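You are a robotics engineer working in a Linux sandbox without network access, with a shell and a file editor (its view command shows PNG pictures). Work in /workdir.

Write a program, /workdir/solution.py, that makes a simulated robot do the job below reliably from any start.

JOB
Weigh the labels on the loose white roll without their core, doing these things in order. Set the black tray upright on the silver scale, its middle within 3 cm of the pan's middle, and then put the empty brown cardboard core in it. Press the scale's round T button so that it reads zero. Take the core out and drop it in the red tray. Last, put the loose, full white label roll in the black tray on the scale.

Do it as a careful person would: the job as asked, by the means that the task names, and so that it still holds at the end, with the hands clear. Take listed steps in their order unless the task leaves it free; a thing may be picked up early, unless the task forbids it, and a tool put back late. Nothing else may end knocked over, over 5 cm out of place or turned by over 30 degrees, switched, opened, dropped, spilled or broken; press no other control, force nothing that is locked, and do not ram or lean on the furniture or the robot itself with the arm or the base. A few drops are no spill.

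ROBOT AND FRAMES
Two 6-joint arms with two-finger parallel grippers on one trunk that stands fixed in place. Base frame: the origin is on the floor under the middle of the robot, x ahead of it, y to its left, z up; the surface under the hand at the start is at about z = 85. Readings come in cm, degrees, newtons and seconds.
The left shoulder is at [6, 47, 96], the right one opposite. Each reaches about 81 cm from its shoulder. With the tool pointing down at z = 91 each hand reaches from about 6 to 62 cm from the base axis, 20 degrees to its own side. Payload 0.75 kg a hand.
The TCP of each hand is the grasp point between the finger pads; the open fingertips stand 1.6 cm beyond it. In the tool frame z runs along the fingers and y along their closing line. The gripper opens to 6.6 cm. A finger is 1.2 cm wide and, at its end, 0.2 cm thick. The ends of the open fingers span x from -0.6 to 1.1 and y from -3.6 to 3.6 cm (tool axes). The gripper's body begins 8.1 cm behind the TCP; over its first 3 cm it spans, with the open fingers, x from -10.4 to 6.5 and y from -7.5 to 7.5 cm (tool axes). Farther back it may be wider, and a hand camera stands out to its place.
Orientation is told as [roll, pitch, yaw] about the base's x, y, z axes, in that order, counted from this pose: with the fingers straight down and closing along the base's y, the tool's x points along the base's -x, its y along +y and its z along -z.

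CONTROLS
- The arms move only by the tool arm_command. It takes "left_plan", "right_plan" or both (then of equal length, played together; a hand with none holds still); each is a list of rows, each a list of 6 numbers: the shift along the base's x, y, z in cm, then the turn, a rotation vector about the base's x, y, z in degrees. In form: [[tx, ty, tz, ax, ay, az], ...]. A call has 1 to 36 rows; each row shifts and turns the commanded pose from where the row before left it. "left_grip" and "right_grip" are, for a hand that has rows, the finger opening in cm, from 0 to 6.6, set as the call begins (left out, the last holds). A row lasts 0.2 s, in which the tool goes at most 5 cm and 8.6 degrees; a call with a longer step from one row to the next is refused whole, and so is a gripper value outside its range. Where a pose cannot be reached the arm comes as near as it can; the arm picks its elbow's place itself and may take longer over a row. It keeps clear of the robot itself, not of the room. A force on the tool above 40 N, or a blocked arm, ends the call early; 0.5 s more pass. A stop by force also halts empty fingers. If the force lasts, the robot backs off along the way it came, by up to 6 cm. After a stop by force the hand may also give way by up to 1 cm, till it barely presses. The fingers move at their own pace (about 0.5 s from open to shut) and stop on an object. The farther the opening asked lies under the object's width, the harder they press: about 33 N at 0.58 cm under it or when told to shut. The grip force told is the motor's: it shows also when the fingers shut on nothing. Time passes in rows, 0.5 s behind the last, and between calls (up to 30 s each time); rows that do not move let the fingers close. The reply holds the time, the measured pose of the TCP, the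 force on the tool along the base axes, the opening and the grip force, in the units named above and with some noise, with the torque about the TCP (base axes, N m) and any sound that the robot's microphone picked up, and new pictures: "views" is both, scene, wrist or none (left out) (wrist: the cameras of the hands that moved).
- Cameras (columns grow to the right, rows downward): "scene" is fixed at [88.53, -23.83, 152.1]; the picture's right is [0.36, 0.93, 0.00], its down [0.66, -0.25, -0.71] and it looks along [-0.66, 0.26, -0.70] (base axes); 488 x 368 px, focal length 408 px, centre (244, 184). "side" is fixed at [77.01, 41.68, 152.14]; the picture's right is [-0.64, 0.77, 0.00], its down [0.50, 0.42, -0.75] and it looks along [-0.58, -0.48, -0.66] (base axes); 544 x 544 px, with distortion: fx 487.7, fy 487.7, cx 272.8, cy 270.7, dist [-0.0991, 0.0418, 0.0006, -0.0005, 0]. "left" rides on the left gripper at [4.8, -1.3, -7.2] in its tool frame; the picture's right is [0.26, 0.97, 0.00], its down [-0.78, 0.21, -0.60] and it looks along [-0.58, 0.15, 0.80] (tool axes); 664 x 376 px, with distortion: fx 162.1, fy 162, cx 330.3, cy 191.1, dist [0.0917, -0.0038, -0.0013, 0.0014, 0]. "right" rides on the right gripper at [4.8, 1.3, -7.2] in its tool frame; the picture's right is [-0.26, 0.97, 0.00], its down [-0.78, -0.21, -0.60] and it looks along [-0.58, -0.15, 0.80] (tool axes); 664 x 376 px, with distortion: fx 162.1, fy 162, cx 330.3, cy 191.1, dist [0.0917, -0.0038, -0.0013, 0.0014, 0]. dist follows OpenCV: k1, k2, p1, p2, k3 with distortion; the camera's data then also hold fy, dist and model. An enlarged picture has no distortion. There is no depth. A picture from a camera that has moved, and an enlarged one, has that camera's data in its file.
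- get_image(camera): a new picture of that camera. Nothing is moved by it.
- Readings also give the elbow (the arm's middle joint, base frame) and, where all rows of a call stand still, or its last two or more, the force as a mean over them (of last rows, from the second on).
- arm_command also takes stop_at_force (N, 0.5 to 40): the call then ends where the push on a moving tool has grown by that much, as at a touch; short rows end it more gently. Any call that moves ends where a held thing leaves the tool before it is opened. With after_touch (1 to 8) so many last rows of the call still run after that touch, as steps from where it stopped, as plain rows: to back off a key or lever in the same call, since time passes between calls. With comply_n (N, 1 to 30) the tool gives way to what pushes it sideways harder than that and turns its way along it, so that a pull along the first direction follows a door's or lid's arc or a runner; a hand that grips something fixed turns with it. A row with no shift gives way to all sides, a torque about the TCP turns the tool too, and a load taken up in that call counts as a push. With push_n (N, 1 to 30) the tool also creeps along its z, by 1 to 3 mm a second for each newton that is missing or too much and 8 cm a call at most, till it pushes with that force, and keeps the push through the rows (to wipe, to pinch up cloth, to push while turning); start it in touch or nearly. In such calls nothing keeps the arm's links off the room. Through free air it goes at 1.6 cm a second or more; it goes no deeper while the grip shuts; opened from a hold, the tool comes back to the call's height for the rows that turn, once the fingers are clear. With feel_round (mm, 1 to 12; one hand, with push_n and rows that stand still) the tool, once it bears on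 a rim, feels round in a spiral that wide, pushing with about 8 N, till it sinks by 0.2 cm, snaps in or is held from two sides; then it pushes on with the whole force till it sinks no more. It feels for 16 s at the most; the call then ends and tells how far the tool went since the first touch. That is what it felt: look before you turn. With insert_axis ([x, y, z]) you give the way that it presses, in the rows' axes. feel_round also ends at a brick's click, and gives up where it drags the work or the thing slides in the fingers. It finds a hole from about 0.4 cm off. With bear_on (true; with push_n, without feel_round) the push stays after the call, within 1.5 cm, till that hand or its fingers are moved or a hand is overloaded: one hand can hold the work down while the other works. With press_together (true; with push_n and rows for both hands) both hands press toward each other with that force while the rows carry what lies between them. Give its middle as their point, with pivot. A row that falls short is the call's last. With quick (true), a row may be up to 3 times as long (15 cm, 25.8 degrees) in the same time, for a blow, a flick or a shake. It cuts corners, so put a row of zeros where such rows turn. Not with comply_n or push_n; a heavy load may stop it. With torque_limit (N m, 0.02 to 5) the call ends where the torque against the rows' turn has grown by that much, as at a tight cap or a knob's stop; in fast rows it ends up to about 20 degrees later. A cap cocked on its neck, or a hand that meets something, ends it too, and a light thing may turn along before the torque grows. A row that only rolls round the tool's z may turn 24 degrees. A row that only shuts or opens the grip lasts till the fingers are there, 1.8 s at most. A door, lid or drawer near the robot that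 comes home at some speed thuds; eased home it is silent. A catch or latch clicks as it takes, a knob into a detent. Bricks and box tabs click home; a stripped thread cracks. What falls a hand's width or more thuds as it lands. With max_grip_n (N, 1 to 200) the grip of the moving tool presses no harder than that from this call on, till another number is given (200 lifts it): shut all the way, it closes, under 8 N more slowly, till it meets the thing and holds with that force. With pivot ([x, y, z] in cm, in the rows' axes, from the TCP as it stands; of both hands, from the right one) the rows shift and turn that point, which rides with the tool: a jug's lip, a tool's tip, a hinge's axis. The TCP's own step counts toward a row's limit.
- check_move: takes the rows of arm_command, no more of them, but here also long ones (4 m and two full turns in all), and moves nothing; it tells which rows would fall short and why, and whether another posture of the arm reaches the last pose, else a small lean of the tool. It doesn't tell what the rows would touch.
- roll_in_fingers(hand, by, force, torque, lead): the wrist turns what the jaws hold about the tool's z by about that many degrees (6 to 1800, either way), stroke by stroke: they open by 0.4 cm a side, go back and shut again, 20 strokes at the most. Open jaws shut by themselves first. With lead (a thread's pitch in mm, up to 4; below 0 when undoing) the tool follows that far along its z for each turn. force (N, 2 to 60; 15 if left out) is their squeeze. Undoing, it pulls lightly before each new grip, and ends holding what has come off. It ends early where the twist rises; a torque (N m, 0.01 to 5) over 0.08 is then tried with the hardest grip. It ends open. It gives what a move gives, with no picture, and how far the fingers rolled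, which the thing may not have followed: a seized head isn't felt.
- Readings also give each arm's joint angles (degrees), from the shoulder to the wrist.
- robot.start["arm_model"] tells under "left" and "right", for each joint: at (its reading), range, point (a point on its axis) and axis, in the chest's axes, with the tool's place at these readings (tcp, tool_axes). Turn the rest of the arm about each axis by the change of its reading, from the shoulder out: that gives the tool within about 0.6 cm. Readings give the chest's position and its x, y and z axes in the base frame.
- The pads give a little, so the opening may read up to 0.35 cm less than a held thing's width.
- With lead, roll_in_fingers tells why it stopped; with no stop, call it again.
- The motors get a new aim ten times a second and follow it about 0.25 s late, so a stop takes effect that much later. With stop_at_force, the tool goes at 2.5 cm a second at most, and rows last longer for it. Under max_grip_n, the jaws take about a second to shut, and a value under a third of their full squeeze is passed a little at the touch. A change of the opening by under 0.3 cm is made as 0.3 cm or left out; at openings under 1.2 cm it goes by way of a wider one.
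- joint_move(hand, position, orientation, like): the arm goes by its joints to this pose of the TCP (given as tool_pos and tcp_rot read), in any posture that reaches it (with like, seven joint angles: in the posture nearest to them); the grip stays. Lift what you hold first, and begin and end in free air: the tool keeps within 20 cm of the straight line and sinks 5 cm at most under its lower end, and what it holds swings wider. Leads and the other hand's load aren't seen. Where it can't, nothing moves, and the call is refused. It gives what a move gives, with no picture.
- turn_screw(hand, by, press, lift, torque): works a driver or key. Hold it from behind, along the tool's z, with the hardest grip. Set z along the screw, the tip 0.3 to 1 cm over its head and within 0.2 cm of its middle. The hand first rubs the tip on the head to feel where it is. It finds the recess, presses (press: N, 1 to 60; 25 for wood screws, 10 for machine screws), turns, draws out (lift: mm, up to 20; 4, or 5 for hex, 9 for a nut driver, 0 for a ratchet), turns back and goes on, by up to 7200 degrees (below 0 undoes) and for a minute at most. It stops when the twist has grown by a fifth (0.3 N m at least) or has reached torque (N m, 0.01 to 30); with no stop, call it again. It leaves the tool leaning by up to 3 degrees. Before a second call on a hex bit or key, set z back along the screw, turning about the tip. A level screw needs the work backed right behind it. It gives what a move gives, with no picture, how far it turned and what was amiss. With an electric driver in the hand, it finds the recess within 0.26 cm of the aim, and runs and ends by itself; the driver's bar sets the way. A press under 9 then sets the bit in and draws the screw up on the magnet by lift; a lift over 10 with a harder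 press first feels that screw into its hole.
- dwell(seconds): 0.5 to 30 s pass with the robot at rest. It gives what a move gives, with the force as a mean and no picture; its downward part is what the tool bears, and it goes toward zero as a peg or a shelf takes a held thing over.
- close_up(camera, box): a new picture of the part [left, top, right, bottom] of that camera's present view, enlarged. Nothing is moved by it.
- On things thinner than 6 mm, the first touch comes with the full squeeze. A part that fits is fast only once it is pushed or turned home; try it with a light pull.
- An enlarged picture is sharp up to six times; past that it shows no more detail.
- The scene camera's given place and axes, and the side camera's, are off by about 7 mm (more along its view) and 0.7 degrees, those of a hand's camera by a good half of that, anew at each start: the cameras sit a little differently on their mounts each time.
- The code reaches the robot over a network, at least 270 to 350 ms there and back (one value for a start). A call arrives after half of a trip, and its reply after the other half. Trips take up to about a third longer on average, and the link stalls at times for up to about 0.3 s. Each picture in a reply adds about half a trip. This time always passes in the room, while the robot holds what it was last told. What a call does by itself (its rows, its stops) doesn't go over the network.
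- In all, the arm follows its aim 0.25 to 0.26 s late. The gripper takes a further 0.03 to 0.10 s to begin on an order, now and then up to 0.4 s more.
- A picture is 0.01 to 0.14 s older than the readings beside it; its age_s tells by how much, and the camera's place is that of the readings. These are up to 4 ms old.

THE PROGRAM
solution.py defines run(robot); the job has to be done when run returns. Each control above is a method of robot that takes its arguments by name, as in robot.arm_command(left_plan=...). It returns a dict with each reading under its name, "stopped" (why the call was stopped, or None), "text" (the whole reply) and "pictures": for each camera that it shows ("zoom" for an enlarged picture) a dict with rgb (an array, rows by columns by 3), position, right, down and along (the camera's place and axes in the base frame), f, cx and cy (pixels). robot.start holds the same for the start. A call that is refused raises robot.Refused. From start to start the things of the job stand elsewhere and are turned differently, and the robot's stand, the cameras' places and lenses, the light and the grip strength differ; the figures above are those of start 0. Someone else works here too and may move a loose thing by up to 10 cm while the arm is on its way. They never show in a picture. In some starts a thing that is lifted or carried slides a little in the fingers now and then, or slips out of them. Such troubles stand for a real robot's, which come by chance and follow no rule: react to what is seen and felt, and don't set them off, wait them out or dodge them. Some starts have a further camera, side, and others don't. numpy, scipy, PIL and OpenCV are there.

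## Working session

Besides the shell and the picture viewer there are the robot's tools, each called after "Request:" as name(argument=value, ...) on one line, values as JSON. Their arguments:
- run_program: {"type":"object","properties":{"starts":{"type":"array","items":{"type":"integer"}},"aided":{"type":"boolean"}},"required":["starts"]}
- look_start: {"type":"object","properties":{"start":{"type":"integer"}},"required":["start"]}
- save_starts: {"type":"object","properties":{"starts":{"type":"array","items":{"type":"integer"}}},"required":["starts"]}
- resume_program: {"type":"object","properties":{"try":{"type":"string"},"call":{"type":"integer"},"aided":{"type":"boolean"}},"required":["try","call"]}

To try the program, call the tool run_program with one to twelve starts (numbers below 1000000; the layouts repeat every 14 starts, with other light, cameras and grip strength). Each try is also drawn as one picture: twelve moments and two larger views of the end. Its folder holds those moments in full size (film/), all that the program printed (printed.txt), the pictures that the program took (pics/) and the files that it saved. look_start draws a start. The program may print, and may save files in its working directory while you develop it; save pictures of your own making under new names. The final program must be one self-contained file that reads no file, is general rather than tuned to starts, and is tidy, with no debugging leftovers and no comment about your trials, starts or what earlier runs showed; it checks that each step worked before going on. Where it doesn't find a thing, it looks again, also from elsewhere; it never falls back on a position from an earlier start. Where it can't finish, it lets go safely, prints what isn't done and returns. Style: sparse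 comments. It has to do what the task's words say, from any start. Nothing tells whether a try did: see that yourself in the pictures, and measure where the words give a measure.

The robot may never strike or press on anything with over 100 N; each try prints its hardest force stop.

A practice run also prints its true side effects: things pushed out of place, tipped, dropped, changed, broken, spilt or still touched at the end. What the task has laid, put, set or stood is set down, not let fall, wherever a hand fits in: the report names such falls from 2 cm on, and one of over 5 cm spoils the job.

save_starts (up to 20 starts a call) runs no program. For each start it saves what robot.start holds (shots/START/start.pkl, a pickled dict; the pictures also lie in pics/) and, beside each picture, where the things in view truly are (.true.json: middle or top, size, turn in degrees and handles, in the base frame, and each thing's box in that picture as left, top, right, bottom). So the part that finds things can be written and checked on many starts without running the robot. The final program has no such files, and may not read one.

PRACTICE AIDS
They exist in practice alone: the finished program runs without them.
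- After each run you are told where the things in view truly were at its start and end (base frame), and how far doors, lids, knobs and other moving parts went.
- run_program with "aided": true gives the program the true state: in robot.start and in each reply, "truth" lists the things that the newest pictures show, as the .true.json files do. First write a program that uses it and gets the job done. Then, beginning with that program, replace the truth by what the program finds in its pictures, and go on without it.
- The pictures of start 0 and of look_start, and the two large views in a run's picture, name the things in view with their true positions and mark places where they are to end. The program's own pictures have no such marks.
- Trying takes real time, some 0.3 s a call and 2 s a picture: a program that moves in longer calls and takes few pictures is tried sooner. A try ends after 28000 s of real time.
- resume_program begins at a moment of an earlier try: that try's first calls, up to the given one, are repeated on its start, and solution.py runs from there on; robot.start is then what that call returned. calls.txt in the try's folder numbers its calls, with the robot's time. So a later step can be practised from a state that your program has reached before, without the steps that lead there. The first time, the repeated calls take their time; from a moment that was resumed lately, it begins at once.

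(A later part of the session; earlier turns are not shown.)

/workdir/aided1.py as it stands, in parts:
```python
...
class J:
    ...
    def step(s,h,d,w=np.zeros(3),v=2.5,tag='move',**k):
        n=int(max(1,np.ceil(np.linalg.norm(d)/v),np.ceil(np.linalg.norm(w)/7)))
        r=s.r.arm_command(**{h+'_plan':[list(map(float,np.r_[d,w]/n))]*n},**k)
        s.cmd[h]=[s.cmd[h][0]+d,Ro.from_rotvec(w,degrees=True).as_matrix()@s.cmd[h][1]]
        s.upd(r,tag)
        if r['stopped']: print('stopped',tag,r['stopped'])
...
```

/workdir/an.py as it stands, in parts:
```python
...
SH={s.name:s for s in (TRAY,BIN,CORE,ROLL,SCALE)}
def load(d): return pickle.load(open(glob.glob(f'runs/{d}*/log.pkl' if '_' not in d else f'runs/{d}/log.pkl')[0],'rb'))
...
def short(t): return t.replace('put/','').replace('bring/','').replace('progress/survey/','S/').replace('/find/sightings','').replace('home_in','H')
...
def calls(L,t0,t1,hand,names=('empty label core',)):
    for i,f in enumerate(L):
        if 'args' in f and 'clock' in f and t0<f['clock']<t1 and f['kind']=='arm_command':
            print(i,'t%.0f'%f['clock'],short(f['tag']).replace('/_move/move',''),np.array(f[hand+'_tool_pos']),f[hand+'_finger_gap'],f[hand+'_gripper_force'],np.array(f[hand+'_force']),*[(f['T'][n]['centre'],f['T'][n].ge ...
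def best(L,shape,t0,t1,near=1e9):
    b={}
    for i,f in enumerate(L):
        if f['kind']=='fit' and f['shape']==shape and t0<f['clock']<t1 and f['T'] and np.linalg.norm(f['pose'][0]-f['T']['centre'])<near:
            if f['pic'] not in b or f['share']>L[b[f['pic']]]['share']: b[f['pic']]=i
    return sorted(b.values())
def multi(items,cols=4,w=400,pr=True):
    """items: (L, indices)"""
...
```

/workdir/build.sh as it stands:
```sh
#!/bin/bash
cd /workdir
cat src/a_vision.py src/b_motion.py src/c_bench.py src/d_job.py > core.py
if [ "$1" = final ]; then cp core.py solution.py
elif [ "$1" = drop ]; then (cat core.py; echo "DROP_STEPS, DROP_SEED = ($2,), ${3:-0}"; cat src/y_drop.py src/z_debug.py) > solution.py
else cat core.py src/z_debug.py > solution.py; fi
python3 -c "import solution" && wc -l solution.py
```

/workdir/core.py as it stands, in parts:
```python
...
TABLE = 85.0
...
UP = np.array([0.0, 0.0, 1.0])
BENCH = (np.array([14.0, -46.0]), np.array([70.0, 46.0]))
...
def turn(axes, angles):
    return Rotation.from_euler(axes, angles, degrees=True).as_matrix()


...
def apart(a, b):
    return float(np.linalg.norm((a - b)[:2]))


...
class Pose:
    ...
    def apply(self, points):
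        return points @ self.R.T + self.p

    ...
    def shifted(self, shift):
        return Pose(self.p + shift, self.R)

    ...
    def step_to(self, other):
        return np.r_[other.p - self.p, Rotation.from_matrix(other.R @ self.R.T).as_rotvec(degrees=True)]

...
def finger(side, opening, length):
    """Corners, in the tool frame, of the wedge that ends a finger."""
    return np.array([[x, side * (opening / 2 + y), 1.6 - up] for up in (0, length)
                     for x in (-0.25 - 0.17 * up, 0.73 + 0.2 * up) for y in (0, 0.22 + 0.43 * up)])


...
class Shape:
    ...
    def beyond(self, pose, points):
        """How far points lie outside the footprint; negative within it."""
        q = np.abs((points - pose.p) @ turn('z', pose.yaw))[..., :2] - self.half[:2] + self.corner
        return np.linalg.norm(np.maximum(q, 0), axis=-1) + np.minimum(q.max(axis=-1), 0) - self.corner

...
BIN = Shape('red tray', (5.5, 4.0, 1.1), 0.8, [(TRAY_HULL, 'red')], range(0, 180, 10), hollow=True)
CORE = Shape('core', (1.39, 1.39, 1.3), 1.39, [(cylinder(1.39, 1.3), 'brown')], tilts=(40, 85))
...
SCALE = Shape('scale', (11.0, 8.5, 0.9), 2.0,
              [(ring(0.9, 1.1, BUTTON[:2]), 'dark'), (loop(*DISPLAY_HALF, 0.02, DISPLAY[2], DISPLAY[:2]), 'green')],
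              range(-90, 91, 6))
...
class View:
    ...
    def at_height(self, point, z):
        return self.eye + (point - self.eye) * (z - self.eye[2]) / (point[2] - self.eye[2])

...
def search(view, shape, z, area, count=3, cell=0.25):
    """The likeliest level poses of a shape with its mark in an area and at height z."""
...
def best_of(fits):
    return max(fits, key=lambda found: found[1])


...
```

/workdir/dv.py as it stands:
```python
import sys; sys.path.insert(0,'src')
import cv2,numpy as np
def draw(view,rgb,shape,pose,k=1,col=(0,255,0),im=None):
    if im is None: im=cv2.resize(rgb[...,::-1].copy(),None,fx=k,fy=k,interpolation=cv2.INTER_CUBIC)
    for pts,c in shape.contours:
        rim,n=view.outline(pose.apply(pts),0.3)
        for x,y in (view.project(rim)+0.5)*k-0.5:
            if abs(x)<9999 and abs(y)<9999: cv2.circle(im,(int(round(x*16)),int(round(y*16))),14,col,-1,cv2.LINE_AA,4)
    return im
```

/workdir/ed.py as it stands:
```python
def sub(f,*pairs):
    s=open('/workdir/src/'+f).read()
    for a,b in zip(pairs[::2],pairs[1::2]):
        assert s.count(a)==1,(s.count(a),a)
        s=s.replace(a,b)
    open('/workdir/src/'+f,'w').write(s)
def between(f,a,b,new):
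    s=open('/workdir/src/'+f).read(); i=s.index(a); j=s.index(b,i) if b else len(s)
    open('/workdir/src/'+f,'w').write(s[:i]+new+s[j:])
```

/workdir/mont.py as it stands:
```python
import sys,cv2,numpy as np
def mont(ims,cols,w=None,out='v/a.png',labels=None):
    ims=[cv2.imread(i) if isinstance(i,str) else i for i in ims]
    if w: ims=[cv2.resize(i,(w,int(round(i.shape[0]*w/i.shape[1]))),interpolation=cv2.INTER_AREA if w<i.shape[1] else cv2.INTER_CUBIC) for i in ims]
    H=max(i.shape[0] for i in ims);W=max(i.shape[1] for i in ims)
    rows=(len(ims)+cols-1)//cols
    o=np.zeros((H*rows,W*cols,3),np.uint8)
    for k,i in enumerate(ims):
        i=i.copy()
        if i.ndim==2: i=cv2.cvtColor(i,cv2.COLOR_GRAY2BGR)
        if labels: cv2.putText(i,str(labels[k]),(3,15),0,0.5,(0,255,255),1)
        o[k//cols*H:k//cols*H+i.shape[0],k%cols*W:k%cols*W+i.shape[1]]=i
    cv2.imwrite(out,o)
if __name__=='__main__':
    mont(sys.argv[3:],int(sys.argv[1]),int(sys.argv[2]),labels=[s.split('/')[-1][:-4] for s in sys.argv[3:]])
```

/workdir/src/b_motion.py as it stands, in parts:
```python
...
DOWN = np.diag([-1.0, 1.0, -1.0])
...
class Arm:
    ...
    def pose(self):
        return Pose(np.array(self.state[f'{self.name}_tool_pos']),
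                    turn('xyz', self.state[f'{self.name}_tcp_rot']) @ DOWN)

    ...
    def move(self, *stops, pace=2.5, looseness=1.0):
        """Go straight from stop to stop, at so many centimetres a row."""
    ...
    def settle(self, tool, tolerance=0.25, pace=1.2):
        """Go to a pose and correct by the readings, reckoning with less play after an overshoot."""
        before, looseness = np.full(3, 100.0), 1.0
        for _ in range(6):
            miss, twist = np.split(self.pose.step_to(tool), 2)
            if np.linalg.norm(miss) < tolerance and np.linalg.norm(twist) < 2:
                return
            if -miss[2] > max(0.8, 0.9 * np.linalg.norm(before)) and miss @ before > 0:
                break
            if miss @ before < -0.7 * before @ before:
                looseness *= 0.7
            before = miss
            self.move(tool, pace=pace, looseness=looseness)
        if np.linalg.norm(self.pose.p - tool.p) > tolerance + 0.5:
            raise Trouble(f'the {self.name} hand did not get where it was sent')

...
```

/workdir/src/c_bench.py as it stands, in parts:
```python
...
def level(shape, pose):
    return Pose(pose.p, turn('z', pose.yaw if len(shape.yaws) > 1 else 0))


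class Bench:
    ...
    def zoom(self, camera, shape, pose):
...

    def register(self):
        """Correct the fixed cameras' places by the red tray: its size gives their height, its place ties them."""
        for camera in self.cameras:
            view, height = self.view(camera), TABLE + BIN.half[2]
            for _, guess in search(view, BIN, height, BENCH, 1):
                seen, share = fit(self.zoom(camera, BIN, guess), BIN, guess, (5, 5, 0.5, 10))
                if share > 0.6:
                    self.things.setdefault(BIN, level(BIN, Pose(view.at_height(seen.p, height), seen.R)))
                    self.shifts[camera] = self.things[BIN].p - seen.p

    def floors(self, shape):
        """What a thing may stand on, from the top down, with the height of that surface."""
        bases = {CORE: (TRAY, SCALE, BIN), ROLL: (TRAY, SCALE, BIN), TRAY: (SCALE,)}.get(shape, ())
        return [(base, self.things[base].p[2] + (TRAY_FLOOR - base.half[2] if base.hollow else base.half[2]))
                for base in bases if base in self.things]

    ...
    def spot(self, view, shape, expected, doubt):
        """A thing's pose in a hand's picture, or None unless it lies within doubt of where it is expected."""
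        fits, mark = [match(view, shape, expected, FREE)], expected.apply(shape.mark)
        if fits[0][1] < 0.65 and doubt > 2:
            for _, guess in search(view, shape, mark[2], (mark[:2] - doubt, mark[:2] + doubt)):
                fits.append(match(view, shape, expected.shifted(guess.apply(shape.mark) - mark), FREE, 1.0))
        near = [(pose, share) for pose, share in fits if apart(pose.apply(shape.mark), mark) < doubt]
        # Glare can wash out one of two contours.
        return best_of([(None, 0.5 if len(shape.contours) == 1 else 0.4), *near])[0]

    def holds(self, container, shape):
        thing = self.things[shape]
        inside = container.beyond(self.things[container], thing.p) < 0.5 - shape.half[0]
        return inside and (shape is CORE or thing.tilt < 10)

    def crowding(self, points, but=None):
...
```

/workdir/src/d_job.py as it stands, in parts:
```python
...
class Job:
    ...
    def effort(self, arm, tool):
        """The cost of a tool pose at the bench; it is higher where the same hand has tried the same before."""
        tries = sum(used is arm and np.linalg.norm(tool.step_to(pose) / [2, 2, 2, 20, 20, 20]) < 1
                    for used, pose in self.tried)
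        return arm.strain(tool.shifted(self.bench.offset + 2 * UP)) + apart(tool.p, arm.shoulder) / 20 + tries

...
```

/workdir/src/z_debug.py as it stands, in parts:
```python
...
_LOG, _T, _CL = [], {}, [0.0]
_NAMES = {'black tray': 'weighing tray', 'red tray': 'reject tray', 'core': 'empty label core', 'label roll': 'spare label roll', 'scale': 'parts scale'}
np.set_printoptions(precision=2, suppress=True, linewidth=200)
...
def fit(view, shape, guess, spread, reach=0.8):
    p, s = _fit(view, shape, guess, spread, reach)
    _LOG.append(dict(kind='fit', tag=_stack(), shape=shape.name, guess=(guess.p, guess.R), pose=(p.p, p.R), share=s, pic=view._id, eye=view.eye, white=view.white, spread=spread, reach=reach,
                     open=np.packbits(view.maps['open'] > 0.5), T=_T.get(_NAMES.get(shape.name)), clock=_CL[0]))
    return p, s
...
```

View /workdir/v/a.png

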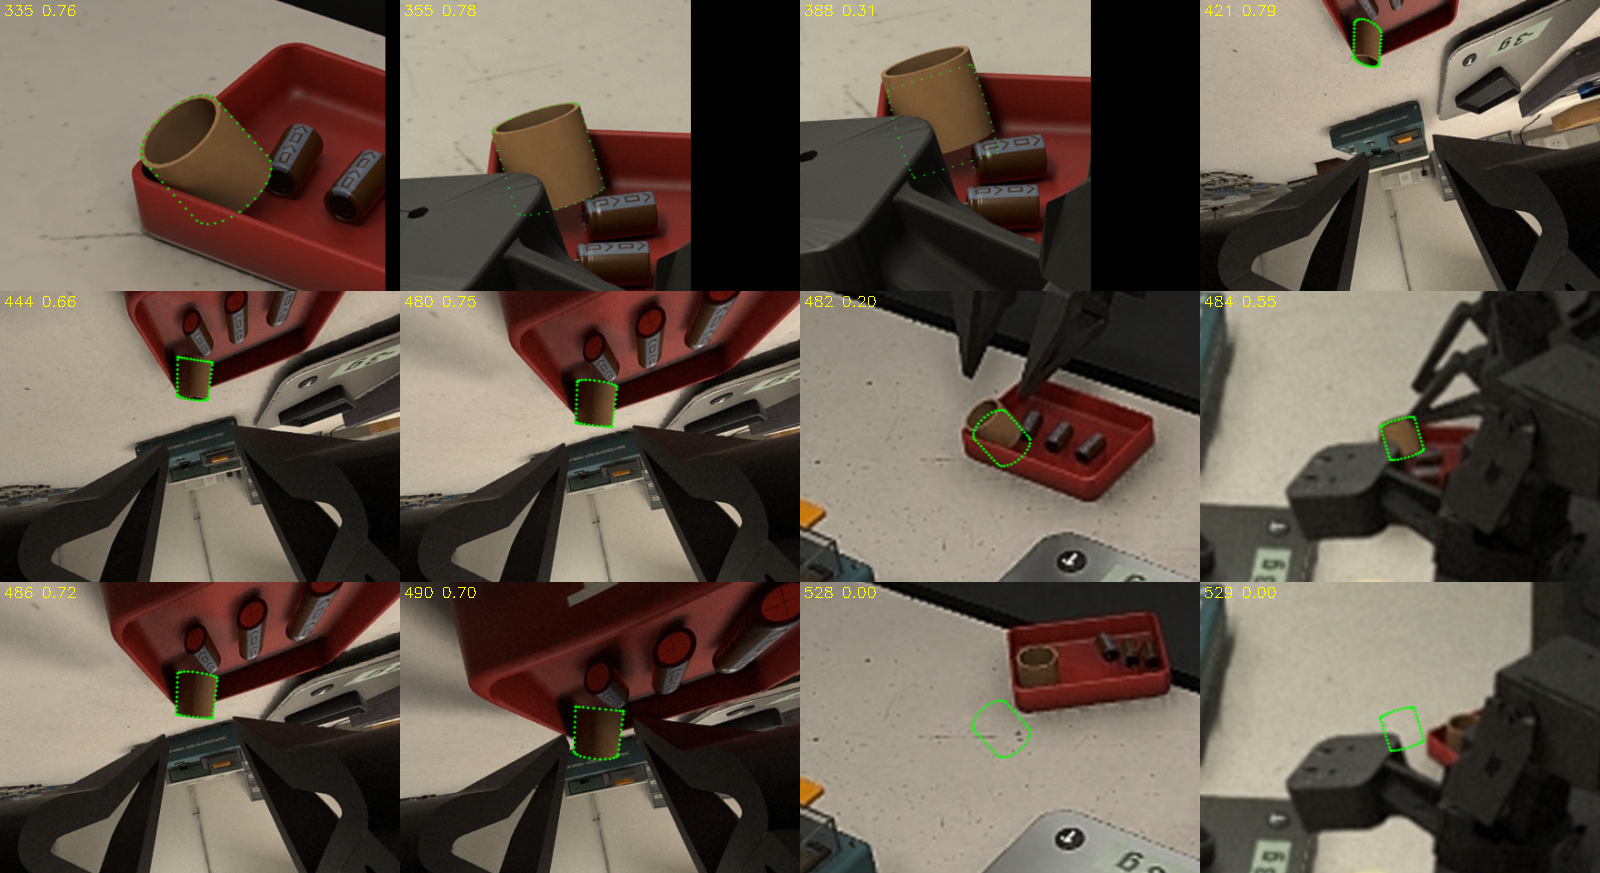

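```bash
cd /workdir; python3 - <<'E'
from an import *
L=load('014_start22')
calls(L,160,190,'left',('empty label core','reject tray'))
print()
M=load('014_start18')
calls(M,18,44,'left',('weighing tray',))
N=load('014_start20')
w=lambda L,ix:[i for i in ix if L[i]['pic'][1] in ('left','right')]
multi([(L,w(L,best(L,'core',150,175))[-2:]+best(L,'red tray',165,190)[-2:]),(M,w(M,best(M,'black tray',10,40))[-2:]),(N,w(N,best(N,'scale',100,150))[:2])],4,400)
print(sorted(round(f[h+'_finger_gap'],2) for d in glob.glob('runs/01[0-4]*/log.pkl') for L in [pickle.load(open(d,'rb'))] for f in L if f['kind']=='arm_command' and f['tag'].endswith('pick/grip') for h in('left','right') if f['args'].get(h+'_grip')==0 and f['args']['max_grip_n']==10))
E
```

```text
345 t160 discard/pick/H/view/picture [48.6   2.05 95.21] 4.51 0.1 [-14.6  15.3  -1.4] ([50.2, -0.2, 88.5], 0) ([29.0, -14.0, 86.1], 0)
347 t162 discard/pick/H/settle [48.67  1.07 92.48] 4.51 0.1 [-13.7  16.5   0.9] ([50.2, -0.2, 88.5], 0) ([29.0, -14.0, 86.1], 0)
349 t163 discard/pick/H/view/picture [48.69  1.04 92.51] 4.51 0.1 [-12.   15.    1.1] ([50.2, -0.2, 88.5], 0) ([29.0, -14.0, 86.1], 0)
355 t166 discard/pick/H/settle [49.16  0.48 91.68] 4.51 0.0 [-13.5  16.9   0.1] ([50.2, -0.2, 88.5], 0) ([29.0, -14.0, 86.1], 0)
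357 t166 discard/pick/H/view/picture [49.19  0.44 91.69] 4.51 0.1 [-13.   15.7   0.6] ([50.2, -0.2, 88.5], 0) ([29.0, -14.0, 86.1], 0)
359 t168 discard/pick/H/settle [50.41 -0.64 88.71] 4.51 0.1 [-15.9  15.9   1.4] ([50.2, -0.2, 88.5], 0) ([29.0, -14.0, 86.1], 0)
361 t169 discard/pick/view/picture [50.48 -0.69 88.76] 4.51 0.2 [-17.4  17.    0.2] ([50.2, -0.2, 88.5], 0) ([29.0, -14.0, 86.1], 0)
363 t171 discard/pick/settle [50.49 -0.79 88.8 ] 4.51 0.1 [ 12.4 -11.2  -2.4] ([50.2, -0.2, 88.5], 0) ([29.0, -14.0, 86.1], 0)
365 t174 discard/pick/grip [50.37 -0.82 88.86] 2.52 8.7 [-0.1  0.  -0.1] ([50.2, -0.1, 88.5], 0) ([29.0, -14.0, 86.1], 0)
366 t176 discard/carry/settle [50.49 -0.97 92.63] 2.46 8.3 [-3.1  2.  -9.8] ([50.2, -0.2, 92.3], 3) ([29.0, -14.0, 86.1], 0)
368 t181 discard/carry [ 31.2  -17.37  90.63] 2.46 8.8 [-8.8 31.3 -1.2] ([30.7, -16.8, 90.2], 3) ([29.0, -14.0, 86.1], 0)
374 t183 discard/view/picture [ 31.18 -17.47  90.7 ] 2.46 9.9 [-7.5 28.1 -0.5] ([30.6, -16.9, 90.2], 3) ([29.0, -14.0, 86.1], 0)
376 t184 discard/settle [ 30.99 -17.31  89.72] 2.46 9.1 [ 10.5 -33.2  -2. ] ([30.5, -16.8, 89.3], 4) ([29.0, -14.0, 86.1], 0)
378 t186 discard [ 31.6  -17.87  88.27] 2.44 8.6 [-10.4  32.2   1.9] ([31.0, -17.3, 87.8], 8) ([29.4, -14.2, 86.1], 0)
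380 t188 discard/release/grip [ 31.64 -17.88  88.12] 4.03 0.0 [-9.5 29.2  0.4] ([31.4, -17.2, 87.2], 32) ([29.7, -14.8, 86.1], 0)
381 t190 withdraw/park [ 30.69 -16.9   91.37] 4.03 0.1 [ 10.7 -31.5  -1.8] ([31.4, -17.5, 87.2], 33) ([29.7, -14.8, 86.1], 0)

26 t18 pick/H [ 29.67  23.54 100.42] 3.0 0.0 [-5.  10.4 -3.9] ([33.5, 20.1, 86.1], 0)
28 t19 pick/H/view/picture [ 29.69  23.46 100.43] 3.0 0.2 [-4.9 10.1 -4.3] ([33.5, 20.1, 86.1], 0)
30 t22 pick/H/settle [30.88 26.28 92.93] 3.0 0.1 [ 0.6 -1.4  6.9] ([33.5, 20.1, 86.1], 0)
32 t23 pick/H/view/picture [30.87 26.29 92.88] 3.0 0.0 [-0.6 -1.3  5.8] ([33.5, 20.1, 86.1], 0)
34 t24 pick/H/settle [31.67 25.84 89.67] 3.0 0.1 [ 2.  -0.4  5.9] ([33.5, 20.1, 86.1], 0)
36 t26 pick/H/view/picture [31.63 25.83 89.6 ] 3.0 0.1 [ 1.6 -0.7  6.1] ([33.5, 20.1, 86.1], 0)
44 t29 pick/H/settle [31.8  25.95 89.69] 3.0 0.0 [ 8.2 -9.4 -1.6] ([33.5, 20.1, 86.1], 0)
46 t30 pick/H/view/picture [31.8  25.96 89.7 ] 3.0 0.1 [ 7.2 -8.5 -1.9] ([33.5, 20.1, 86.1], 0)
48 t32 pick/H/settle [32.86 26.23 87.08] 2.99 0.0 [-0.5 -2.5  9.8] ([33.6, 20.0, 86.1], 0)
50 t33 pick/H/settle [33.06 26.19 87.01] 2.96 0.0 [-1.8 -2.5 19. ] ([33.8, 20.0, 86.1], 0)
52 t34 pick/H/settle [33.08 26.19 87.02] 3.0 0.0 [-6.1  8.9 17.5] ([33.8, 19.9, 86.1], 0)
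54 t35 pick/H/settle [33.08 26.18 87.02] 2.99 0.0 [-0.1  4.  24.4] ([33.8, 19.9, 86.1], 0)
56 t36 pick/H/settle [33.05 26.18 87.03] 3.02 0.9 [-4.7  9.8 25.4] ([33.8, 19.9, 86.1], 0)
58 t37 pick/H/settle [33.03 26.17 87.02] 3.02 0.2 [-0.8  5.7 34.8] ([33.8, 19.9, 86.1], 0)
60 t38 pick/view/picture [33.02 26.16 87.01] 3.02 0.2 [-1.3  6.1 35.1] ([33.7, 19.9, 86.1], 0)
62 t39 pick/settle [32.91 26.01 87.14] 2.92 0.1 [-5.4 16.5 33.4] ([33.7, 19.9, 86.1], 0)
64 t40 pick/settle [32.81 25.73 87.14] 2.99 0.1 [-1.7 -2.8  1.1] ([33.7, 19.6, 86.1], 0)
66 t42 withdraw/park [32.11 25.75 90.28] 3.0 0.1 [ 0.4  0.1 -8.6] ([33.7, 19.6, 86.1], 0)
68 t44 withdraw/park [29.97 25.05 98.2 ] 3.0 0.1 [ 2.5 -1.3 -8.1] ([33.7, 19.6, 86.1], 0)
358 t166 discard/pick/H/spot/match left core 0.75 [ 0.38 -0.66 -1.08] tilt 3
362 t169 discard/pick/spot/match left core 0.68 [ 0.28 -0.76 -0.93] tilt 3
373 t181 discard/moved/find/unmoved side red tray 0.71 [ 0.42 -0.16 -0.  ] tilt 0
375 t183 discard/spot/match left red tray 0.59 [ 0.63  0.09 -0.56] tilt 1
47 t30 pick/H/spot/match left black tray 0.78 [ 0.73  1.   -0.79] tilt 3
61 t38 pick/spot/match left black tray 0.61 [ 0.66  0.79 -0.62] tilt 1
156 t118 tare/H/spot/match right scale 0.09 [-2.11  5.02 -0.24] tilt 0
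171 t130 tare/H/spot/match right scale 0.42 [ 0.31  0.05 -0.1 ] tilt 1
[1.92, 2.28, 2.38, 2.49, 2.52, 2.55, 2.55, 2.56, 2.56, 2.57, 2.57, 2.58, 2.58, 2.58, 2.58, 2.58, 2.58, 2.59, 2.59, 2.59, 2.59, 2.6, 2.6, 2.6, 2.6, 2.62, 2.63, 2.63, 2.63, 2.64, 2.64, 2.65, 2.67, 2.67, 2.67, 2.67, 2.68, 2.68, 2.69, 2.69, 2.69, 2.69, 2.69, 2.69, 2.7, 2.7, 2.7, 2.7, 2.71, 2.71, 2.71, 2.72, 2.72, 2.73, 2.75, 2.77, 2.79, 2.81, 2.9, 3.47, 3.67]
```

View /workdir/v/a.png

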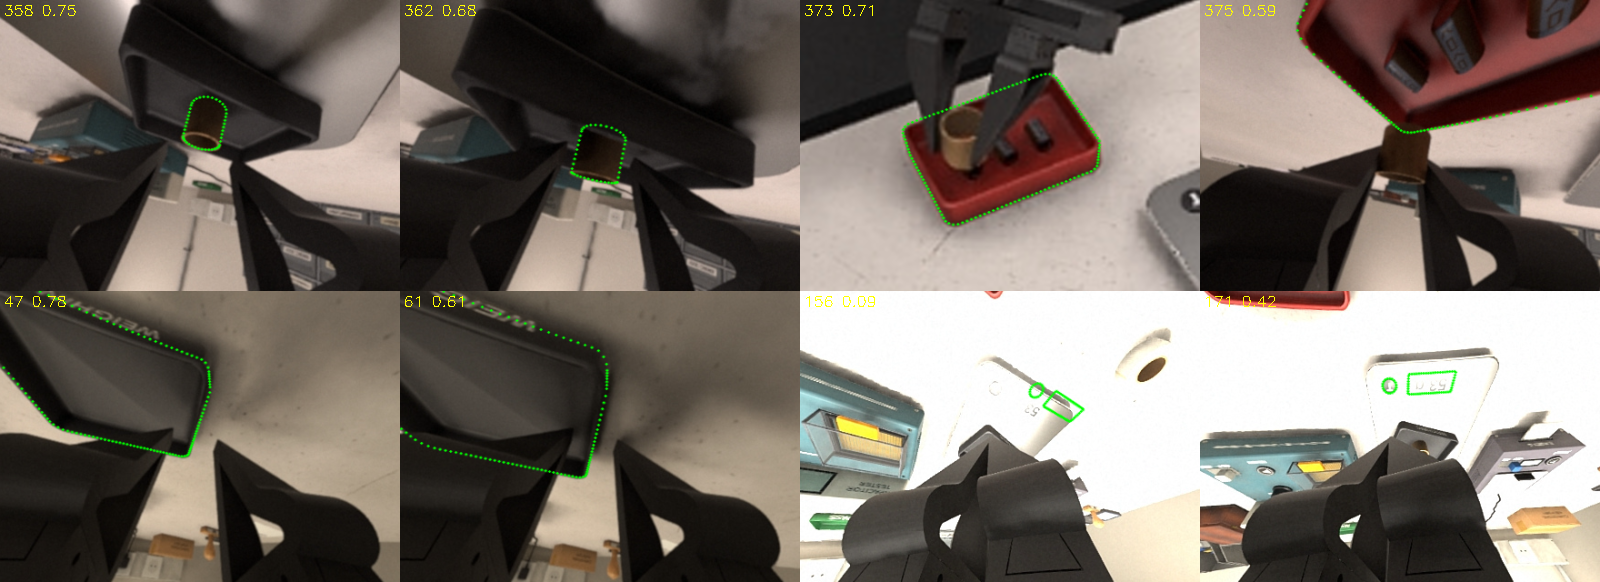

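```bash
cd /workdir; cat > t20.py <<'E'
from an import *
def tool(f,h): return Pose(np.array(f[h+'_tool_pos']),turn('xyz',f[h+'_tcp_rot'])@DOWN)
F=[];rows=[];E={}
for d in sorted(glob.glob('runs/01[0-9]*/log.pkl')):
    if '012_' in d or '011_' in d: continue
    L=pickle.load(open(d,'rb')); last={}; picks=[]
    for i,f in enumerate(L):
        if f['kind']=='fit' and f['T'] and f['pic'][1] in('left','right') and f['share']>0.45 and 'spot' in f['tag']:
            sh=SH[f['shape']]; P=Pose(*f['pose'])
            if f['shape'] not in last or last[f['shape']][0]!=f['pic'] or f['share']>last[f['shape']][1]:
                last[f['shape']]=(f['pic'],f['share'],P.apply(sh.mark)[2]-f['T']['centre'][2])
        if f['kind']=='arm_command':
            h='left' if 'left_plan' in f['args'] else 'right'; A=f['args']
            if 'push_n' in A:
                t=tool(f,h); z=t.apply(finger(1,0,0))[:,2].min()
                rows.append((d[5:16],h[0],round(z-86.9,2),round(last['scale'][2],2),f[h+'_force'][2],picks))
            elif f['tag'].endswith('pick/grip') and A.get(h+'_grip')==0:
                n={200:'black tray',10:'core',20:'label roll'}[A['max_grip_n']]; picks.append(f'{h[0]}{n[0]}{last[n][2]:+.1f}'); E.setdefault(n,[]).append(last[n][2])
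            elif 'settle' in f['tag'] and f[h+'_tool_pos'][2]>89.3 and 'H/' in f['tag'].replace('home_in','H'): F.append(f[h+'_force'][2])
for r in rows: print(*r[:5],' '.join(r[5]))
print(np.percentile(F,[50,90,99,100])); print({n:(len(e),np.mean(e).round(2),np.std(e).round(2)) for n,e in E.items()})
R=np.array([r[2:4] for r in rows]); print(R.mean(0),R.std(0),(R[:,0]-R[:,1]).std())
E
python3 t20.py
```

```text
010_start2/ r 0.05 -0.22 11.8 lb-0.1 rc-0.2 lc+0.1 ll-0.0
010_start3/ r -0.19 -0.61 10.9 lb+0.0 rc-0.2 lc-0.3 ll-0.4
010_start5/ r 0.13 0.02 11.4 lb-0.1 rc-0.1 rc+0.5 ll-0.0 ll-0.1
010_start6/ r 0.03 -0.92 10.8 lb+0.2 rc-0.8 rc-0.3 rl-0.5
010_start7/ r -0.49 -1.16 9.8 lb-0.1 rc-0.6 lc-0.2 ll+0.0
010_start8/ r 0.03 -0.08 10.3 lb-0.3 rc-0.2 lc-1.2 lc-0.8 ll-0.4
013_start10 r 0.13 -0.23 9.9 lb-0.3 rb+0.1 lb-0.3 rc-0.1 lc-0.6 lc-0.1 rc-0.1 ll-0.5 ll-0.7
013_start11 r -0.22 -0.48 9.9 lb-0.1 lb-0.1 rc-0.2 rc-0.0 rc-0.4 ll-0.1 ll-0.1
013_start13 r -0.13 -0.45 10.9 lb+0.3 lb+0.4 rc-0.5 lc+0.0 lc-0.2 lc-0.2
013_start14 r -0.05 -0.24 9.7 lb-0.2 lb+0.2 rc+0.0 lc+0.0 lc-0.1 rc-0.2 ll+0.1 ll-0.4
014_start16 r 0.07 -0.12 8.9 lb-0.2 rc-0.0 rc+0.3 rc-0.4 ll-0.1
014_start17 r -0.17 -0.56 10.6 lb-0.0 rc-0.4 lc-0.1 ll-0.4
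014_start18 r 0.16 -0.2 10.0 lb-0.8 lc-0.3 lc-0.5 ll-0.4
014_start19 r 0.36 -0.04 9.5 lb-0.0 rc-0.1 rc+0.4 ll+0.0
014_start20 r 0.09 -0.1 8.9 lb+0.0 rc-0.2 rc+0.3 rl+0.1
014_start21 r -0.45 -0.81 11.3 lb-0.2 rc-0.5 lc+0.2 ll-0.1
014_start22 r 0.31 0.1 10.7 lb-0.6 rc-0.3 lc-0.9 ll-0.5
014_start23 r -0.27 -0.84 9.2 lb-0.4 rc-0.7 lc-0.2 ll-0.4 ll-0.2
[5.1  7.4  8.52 8.9 ]
{'black tray': (23, np.float64(-0.11), np.float64(0.27)), 'core': (45, np.float64(-0.23), np.float64(0.33)), 'label roll': (22, np.float64(-0.22), np.float64(0.22))}
[-0.03 -0.39] [0.23 0.35] 0.20372230554796347
```

```bash
cd /workdir; python3 - <<'E'
from ed import *
sub('b_motion.py',"""            if -miss[2] > max(0.8, 0.9 * np.linalg.norm(before)) and miss @ before > 0:
                break
""","""            if miss[2] < 0.7 * before[2] < 0 and self.state[f'{self.name}_force'][2] > 12:
                self.move(self.pose.shifted(-before[2] * UP), pace=pace)
                break
""",
'''"""Go to a pose and correct by the readings, reckoning with less play after an overshoot."""''',
'''"""Go to a pose and correct by the readings; ease off after an overshoot, and where the hand bears down."""''')
between('c_bench.py','    def register(','    def floors(','''    def register(self):
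        """Correct the fixed cameras' places by the red tray, whose size gives their height, or else by the scale."""
        for shape, doubt in ((BIN, 5), (SCALE, 0.05)):
            for camera in self.cameras:
                view, height = self.view(camera), TABLE + shape.half[2]
                for _, guess in search(view, shape, height, BENCH, 1):
                    seen, share = fit(self.zoom(camera, shape, guess), shape, guess, (5, doubt, 0.5, 10))
                    if share > 0.7:
                        self.things.setdefault(shape, level(shape, Pose(view.at_height(seen.p, height), seen.R)))
                        self.shifts.setdefault(camera, self.things[shape].p - seen.p)

''')
sub('c_bench.py',"""        return best_of([(None, 0.5 if len(shape.contours) == 1 else 0.4), *near])[0]
""","""        seen, _ = best_of([(None, 0.5 if len(shape.contours) == 1 else 0.4), *near])
        return seen and self.grounded(view, shape, seen)

    def grounded(self, view, shape, seen):
        \"\"\"One picture tells distance poorly, so meet the height at which the thing should stand halfway.\"\"\"
        mark = seen.apply(shape.mark)
        height = mark[2] + np.clip((self.things[shape].p[2] - mark[2]) / 2, -0.25, 0.5)
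        return seen.shifted(view.at_height(mark, height) - mark)
""",
"""        inside = container.beyond(self.things[container], thing.p) < 0.5 - shape.half[0]
        return inside and (shape is CORE or thing.tilt < 10)
""","""        beyond = container.beyond(self.things[container], thing.p)
        return beyond < 0 if shape is CORE else beyond < 0.5 - shape.half[0] and thing.tilt < 10
""")
sub('d_job.py',"""        tries = sum(used is arm and np.linalg.norm(tool.step_to(pose) / [2, 2, 2, 20, 20, 20]) < 1
                    for used, pose in self.tried)
""","""        steps = [tool.step_to(pose) for used, pose in self.tried if used is arm and apart(tool.p, pose.p) < 2]
        tries = sum(1.2 if np.linalg.norm(step[3:]) < 20 else 0.4 for step in steps)
""")
E
./build.sh; python3 - <<'E'
from an import *
# shares of register fits so far
S=[]
for d in sorted(glob.glob('runs/01[034]*/log.pkl')):
    L=pickle.load(open(d,'rb')); S.append([round(f['share'],2) for f in L if f['kind']=='fit' and f['tag'].endswith('register')])
print(S)
E
```

```text
1040 solution.py
[[1.0, 0.99], [1.0, 1.0], [1.0, 1.0], [0.96, 1.0], [1.0, 1.0], [0.99, 1.0], [1.0, 0.61], [1.0, 0.96], [0.96, 1.0], [1.0, 1.0], [0.98, 0.17], [1.0, 1.0], [1.0, 1.0], [0.99, 1.0], [0.99, 1.0], [1.0, 1.0], [0.96, 1.0], [0.96, 1.0]]
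```

```bash
cd /workdir; python3 - <<'E'
from ed import *
sub('b_motion.py',"""            if miss[2] < 0.7 * before[2] < 0 and self.state[f'{self.name}_force'][2] > 12:
                self.move(self.pose.shifted(-before[2] * UP), pace=pace)
                break
""","""            if miss[2] < 0 and self.state[f'{self.name}_force'][2] > 14:
                self.move(self.pose.shifted(-miss[2] * UP), pace=pace)
                break
""")
E
./build.sh; python3 - <<'E'
from an import *
F=[]
for d in sorted(glob.glob('runs/01[034]*/log.pkl')):
    L=pickle.load(open(d,'rb'))
    for f in L:
        if f['kind']=='arm_command' and 'push_n' not in f['args']:
            h='left' if 'left_plan' in f['args'] else 'right'
            if f[h+'_force'][2]>10.5: F.append((d[5:16],int(f['clock']),short(f['tag'])[-22:],f[h+'_force'][2],f[h+'_tool_pos'][2]))
for f in F: print(*f)
E
cat > rep.py <<'E'
"""compact report of a batch of aided runs"""
from an import *
for d in sorted(glob.glob(f'runs/{sys.argv[1]}_*/log.pkl')):
    L=pickle.load(open(d,'rb')); R=[f for f in L if 'T' in f and f['kind']!='fit']
    T0,T1=R[0]['T'],R[-1]['T']; c=lambda T,n:np.array(T[n]['centre'])
    pan=c(T1,'parts scale')+[1.8,0,0]
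    fz=max(f[h+'_force'][2] for f in R for h in('left','right') if h+'_force' in f)
    print(d[9:-8],'tray',round(apart(c(T1,'weighing tray'),pan),1),'roll',round(apart(c(T1,'spare label roll'),c(T1,'weighing tray')),1),'bin moved',round(apart(c(T1,'reject tray'),c(T0,'reject tray')),1),'core',c(T1,'empty label core')-c(T1,'reject tray'),'fz',fz)
E
python3 rep.py 014
```

```text
1040 solution.py
010_start3/ 51 set_down/_move/move 14.4 90.03
010_start3/ 52 set_down/_move/move 18.3 90.01
010_start3/ 213 set_down/_move/move 12.9 89.89
010_start5/ 60 set_down/_move/move 16.1 90.03
010_start5/ 62 set_down/_move/move 12.9 90.03
010_start7/ 67 set_down/_move/move 13.1 89.29
013_start10 46 ck/H/settle/_move/move 11.3 87.36
013_start10 48 pick/view/picture 11.9 87.32
013_start10 150 aw/set_down/_move/move 13.3 88.04
013_start10 151 aw/set_down/_move/move 19.3 87.96
014_start17 233 set_down/_move/move 13.2 89.63
014_start18 32 ck/H/settle/_move/move 19.0 87.01
014_start18 33 ck/H/settle/_move/move 17.5 87.02
014_start18 34 ck/H/settle/_move/move 24.4 87.02
014_start18 36 ck/H/settle/_move/move 25.4 87.03
014_start18 37 ck/H/settle/_move/move 34.8 87.02
014_start18 38 pick/view/picture 35.1 87.01
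014_start18 39 pick/settle/_move/move 33.4 87.14
014_start18 84 set_down/_move/move 11.7 88.94
014_start18 240 set_down/_move/move 10.6 89.28
014_start19 109 set_down/_move/move 11.2 89.86
start16 tray 0.1 roll 0.4 bin moved 6.3 core [ 3.3 -1.9  0.6] fz 9.5
start17 tray 1.0 roll 0.5 bin moved 0.0 core [-2.1  3.3  1.1] fz 13.2
start18 tray 0.4 roll 0.2 bin moved 0.0 core [-1.9 -3.3  1.1] fz 35.1
start19 tray 0.1 roll 0.1 bin moved 0.0 core [ 2.1 -3.6  1.1] fz 11.2
start20 tray 0.5 roll 0.1 bin moved 0.0 core [ 1.9 -3.3  1.1] fz 8.9
start21 tray 0.5 roll 0.2 bin moved 0.0 core [-2.1  3.5  1.1] fz 11.3
start22 tray 0.8 roll 1.2 bin moved 1.1 core [ 1.7 -2.7  1.1] fz 10.7
start23 tray 1.1 roll 0.6 bin moved 0.0 core [-2.2  3.6  1.1] fz 10.2
```

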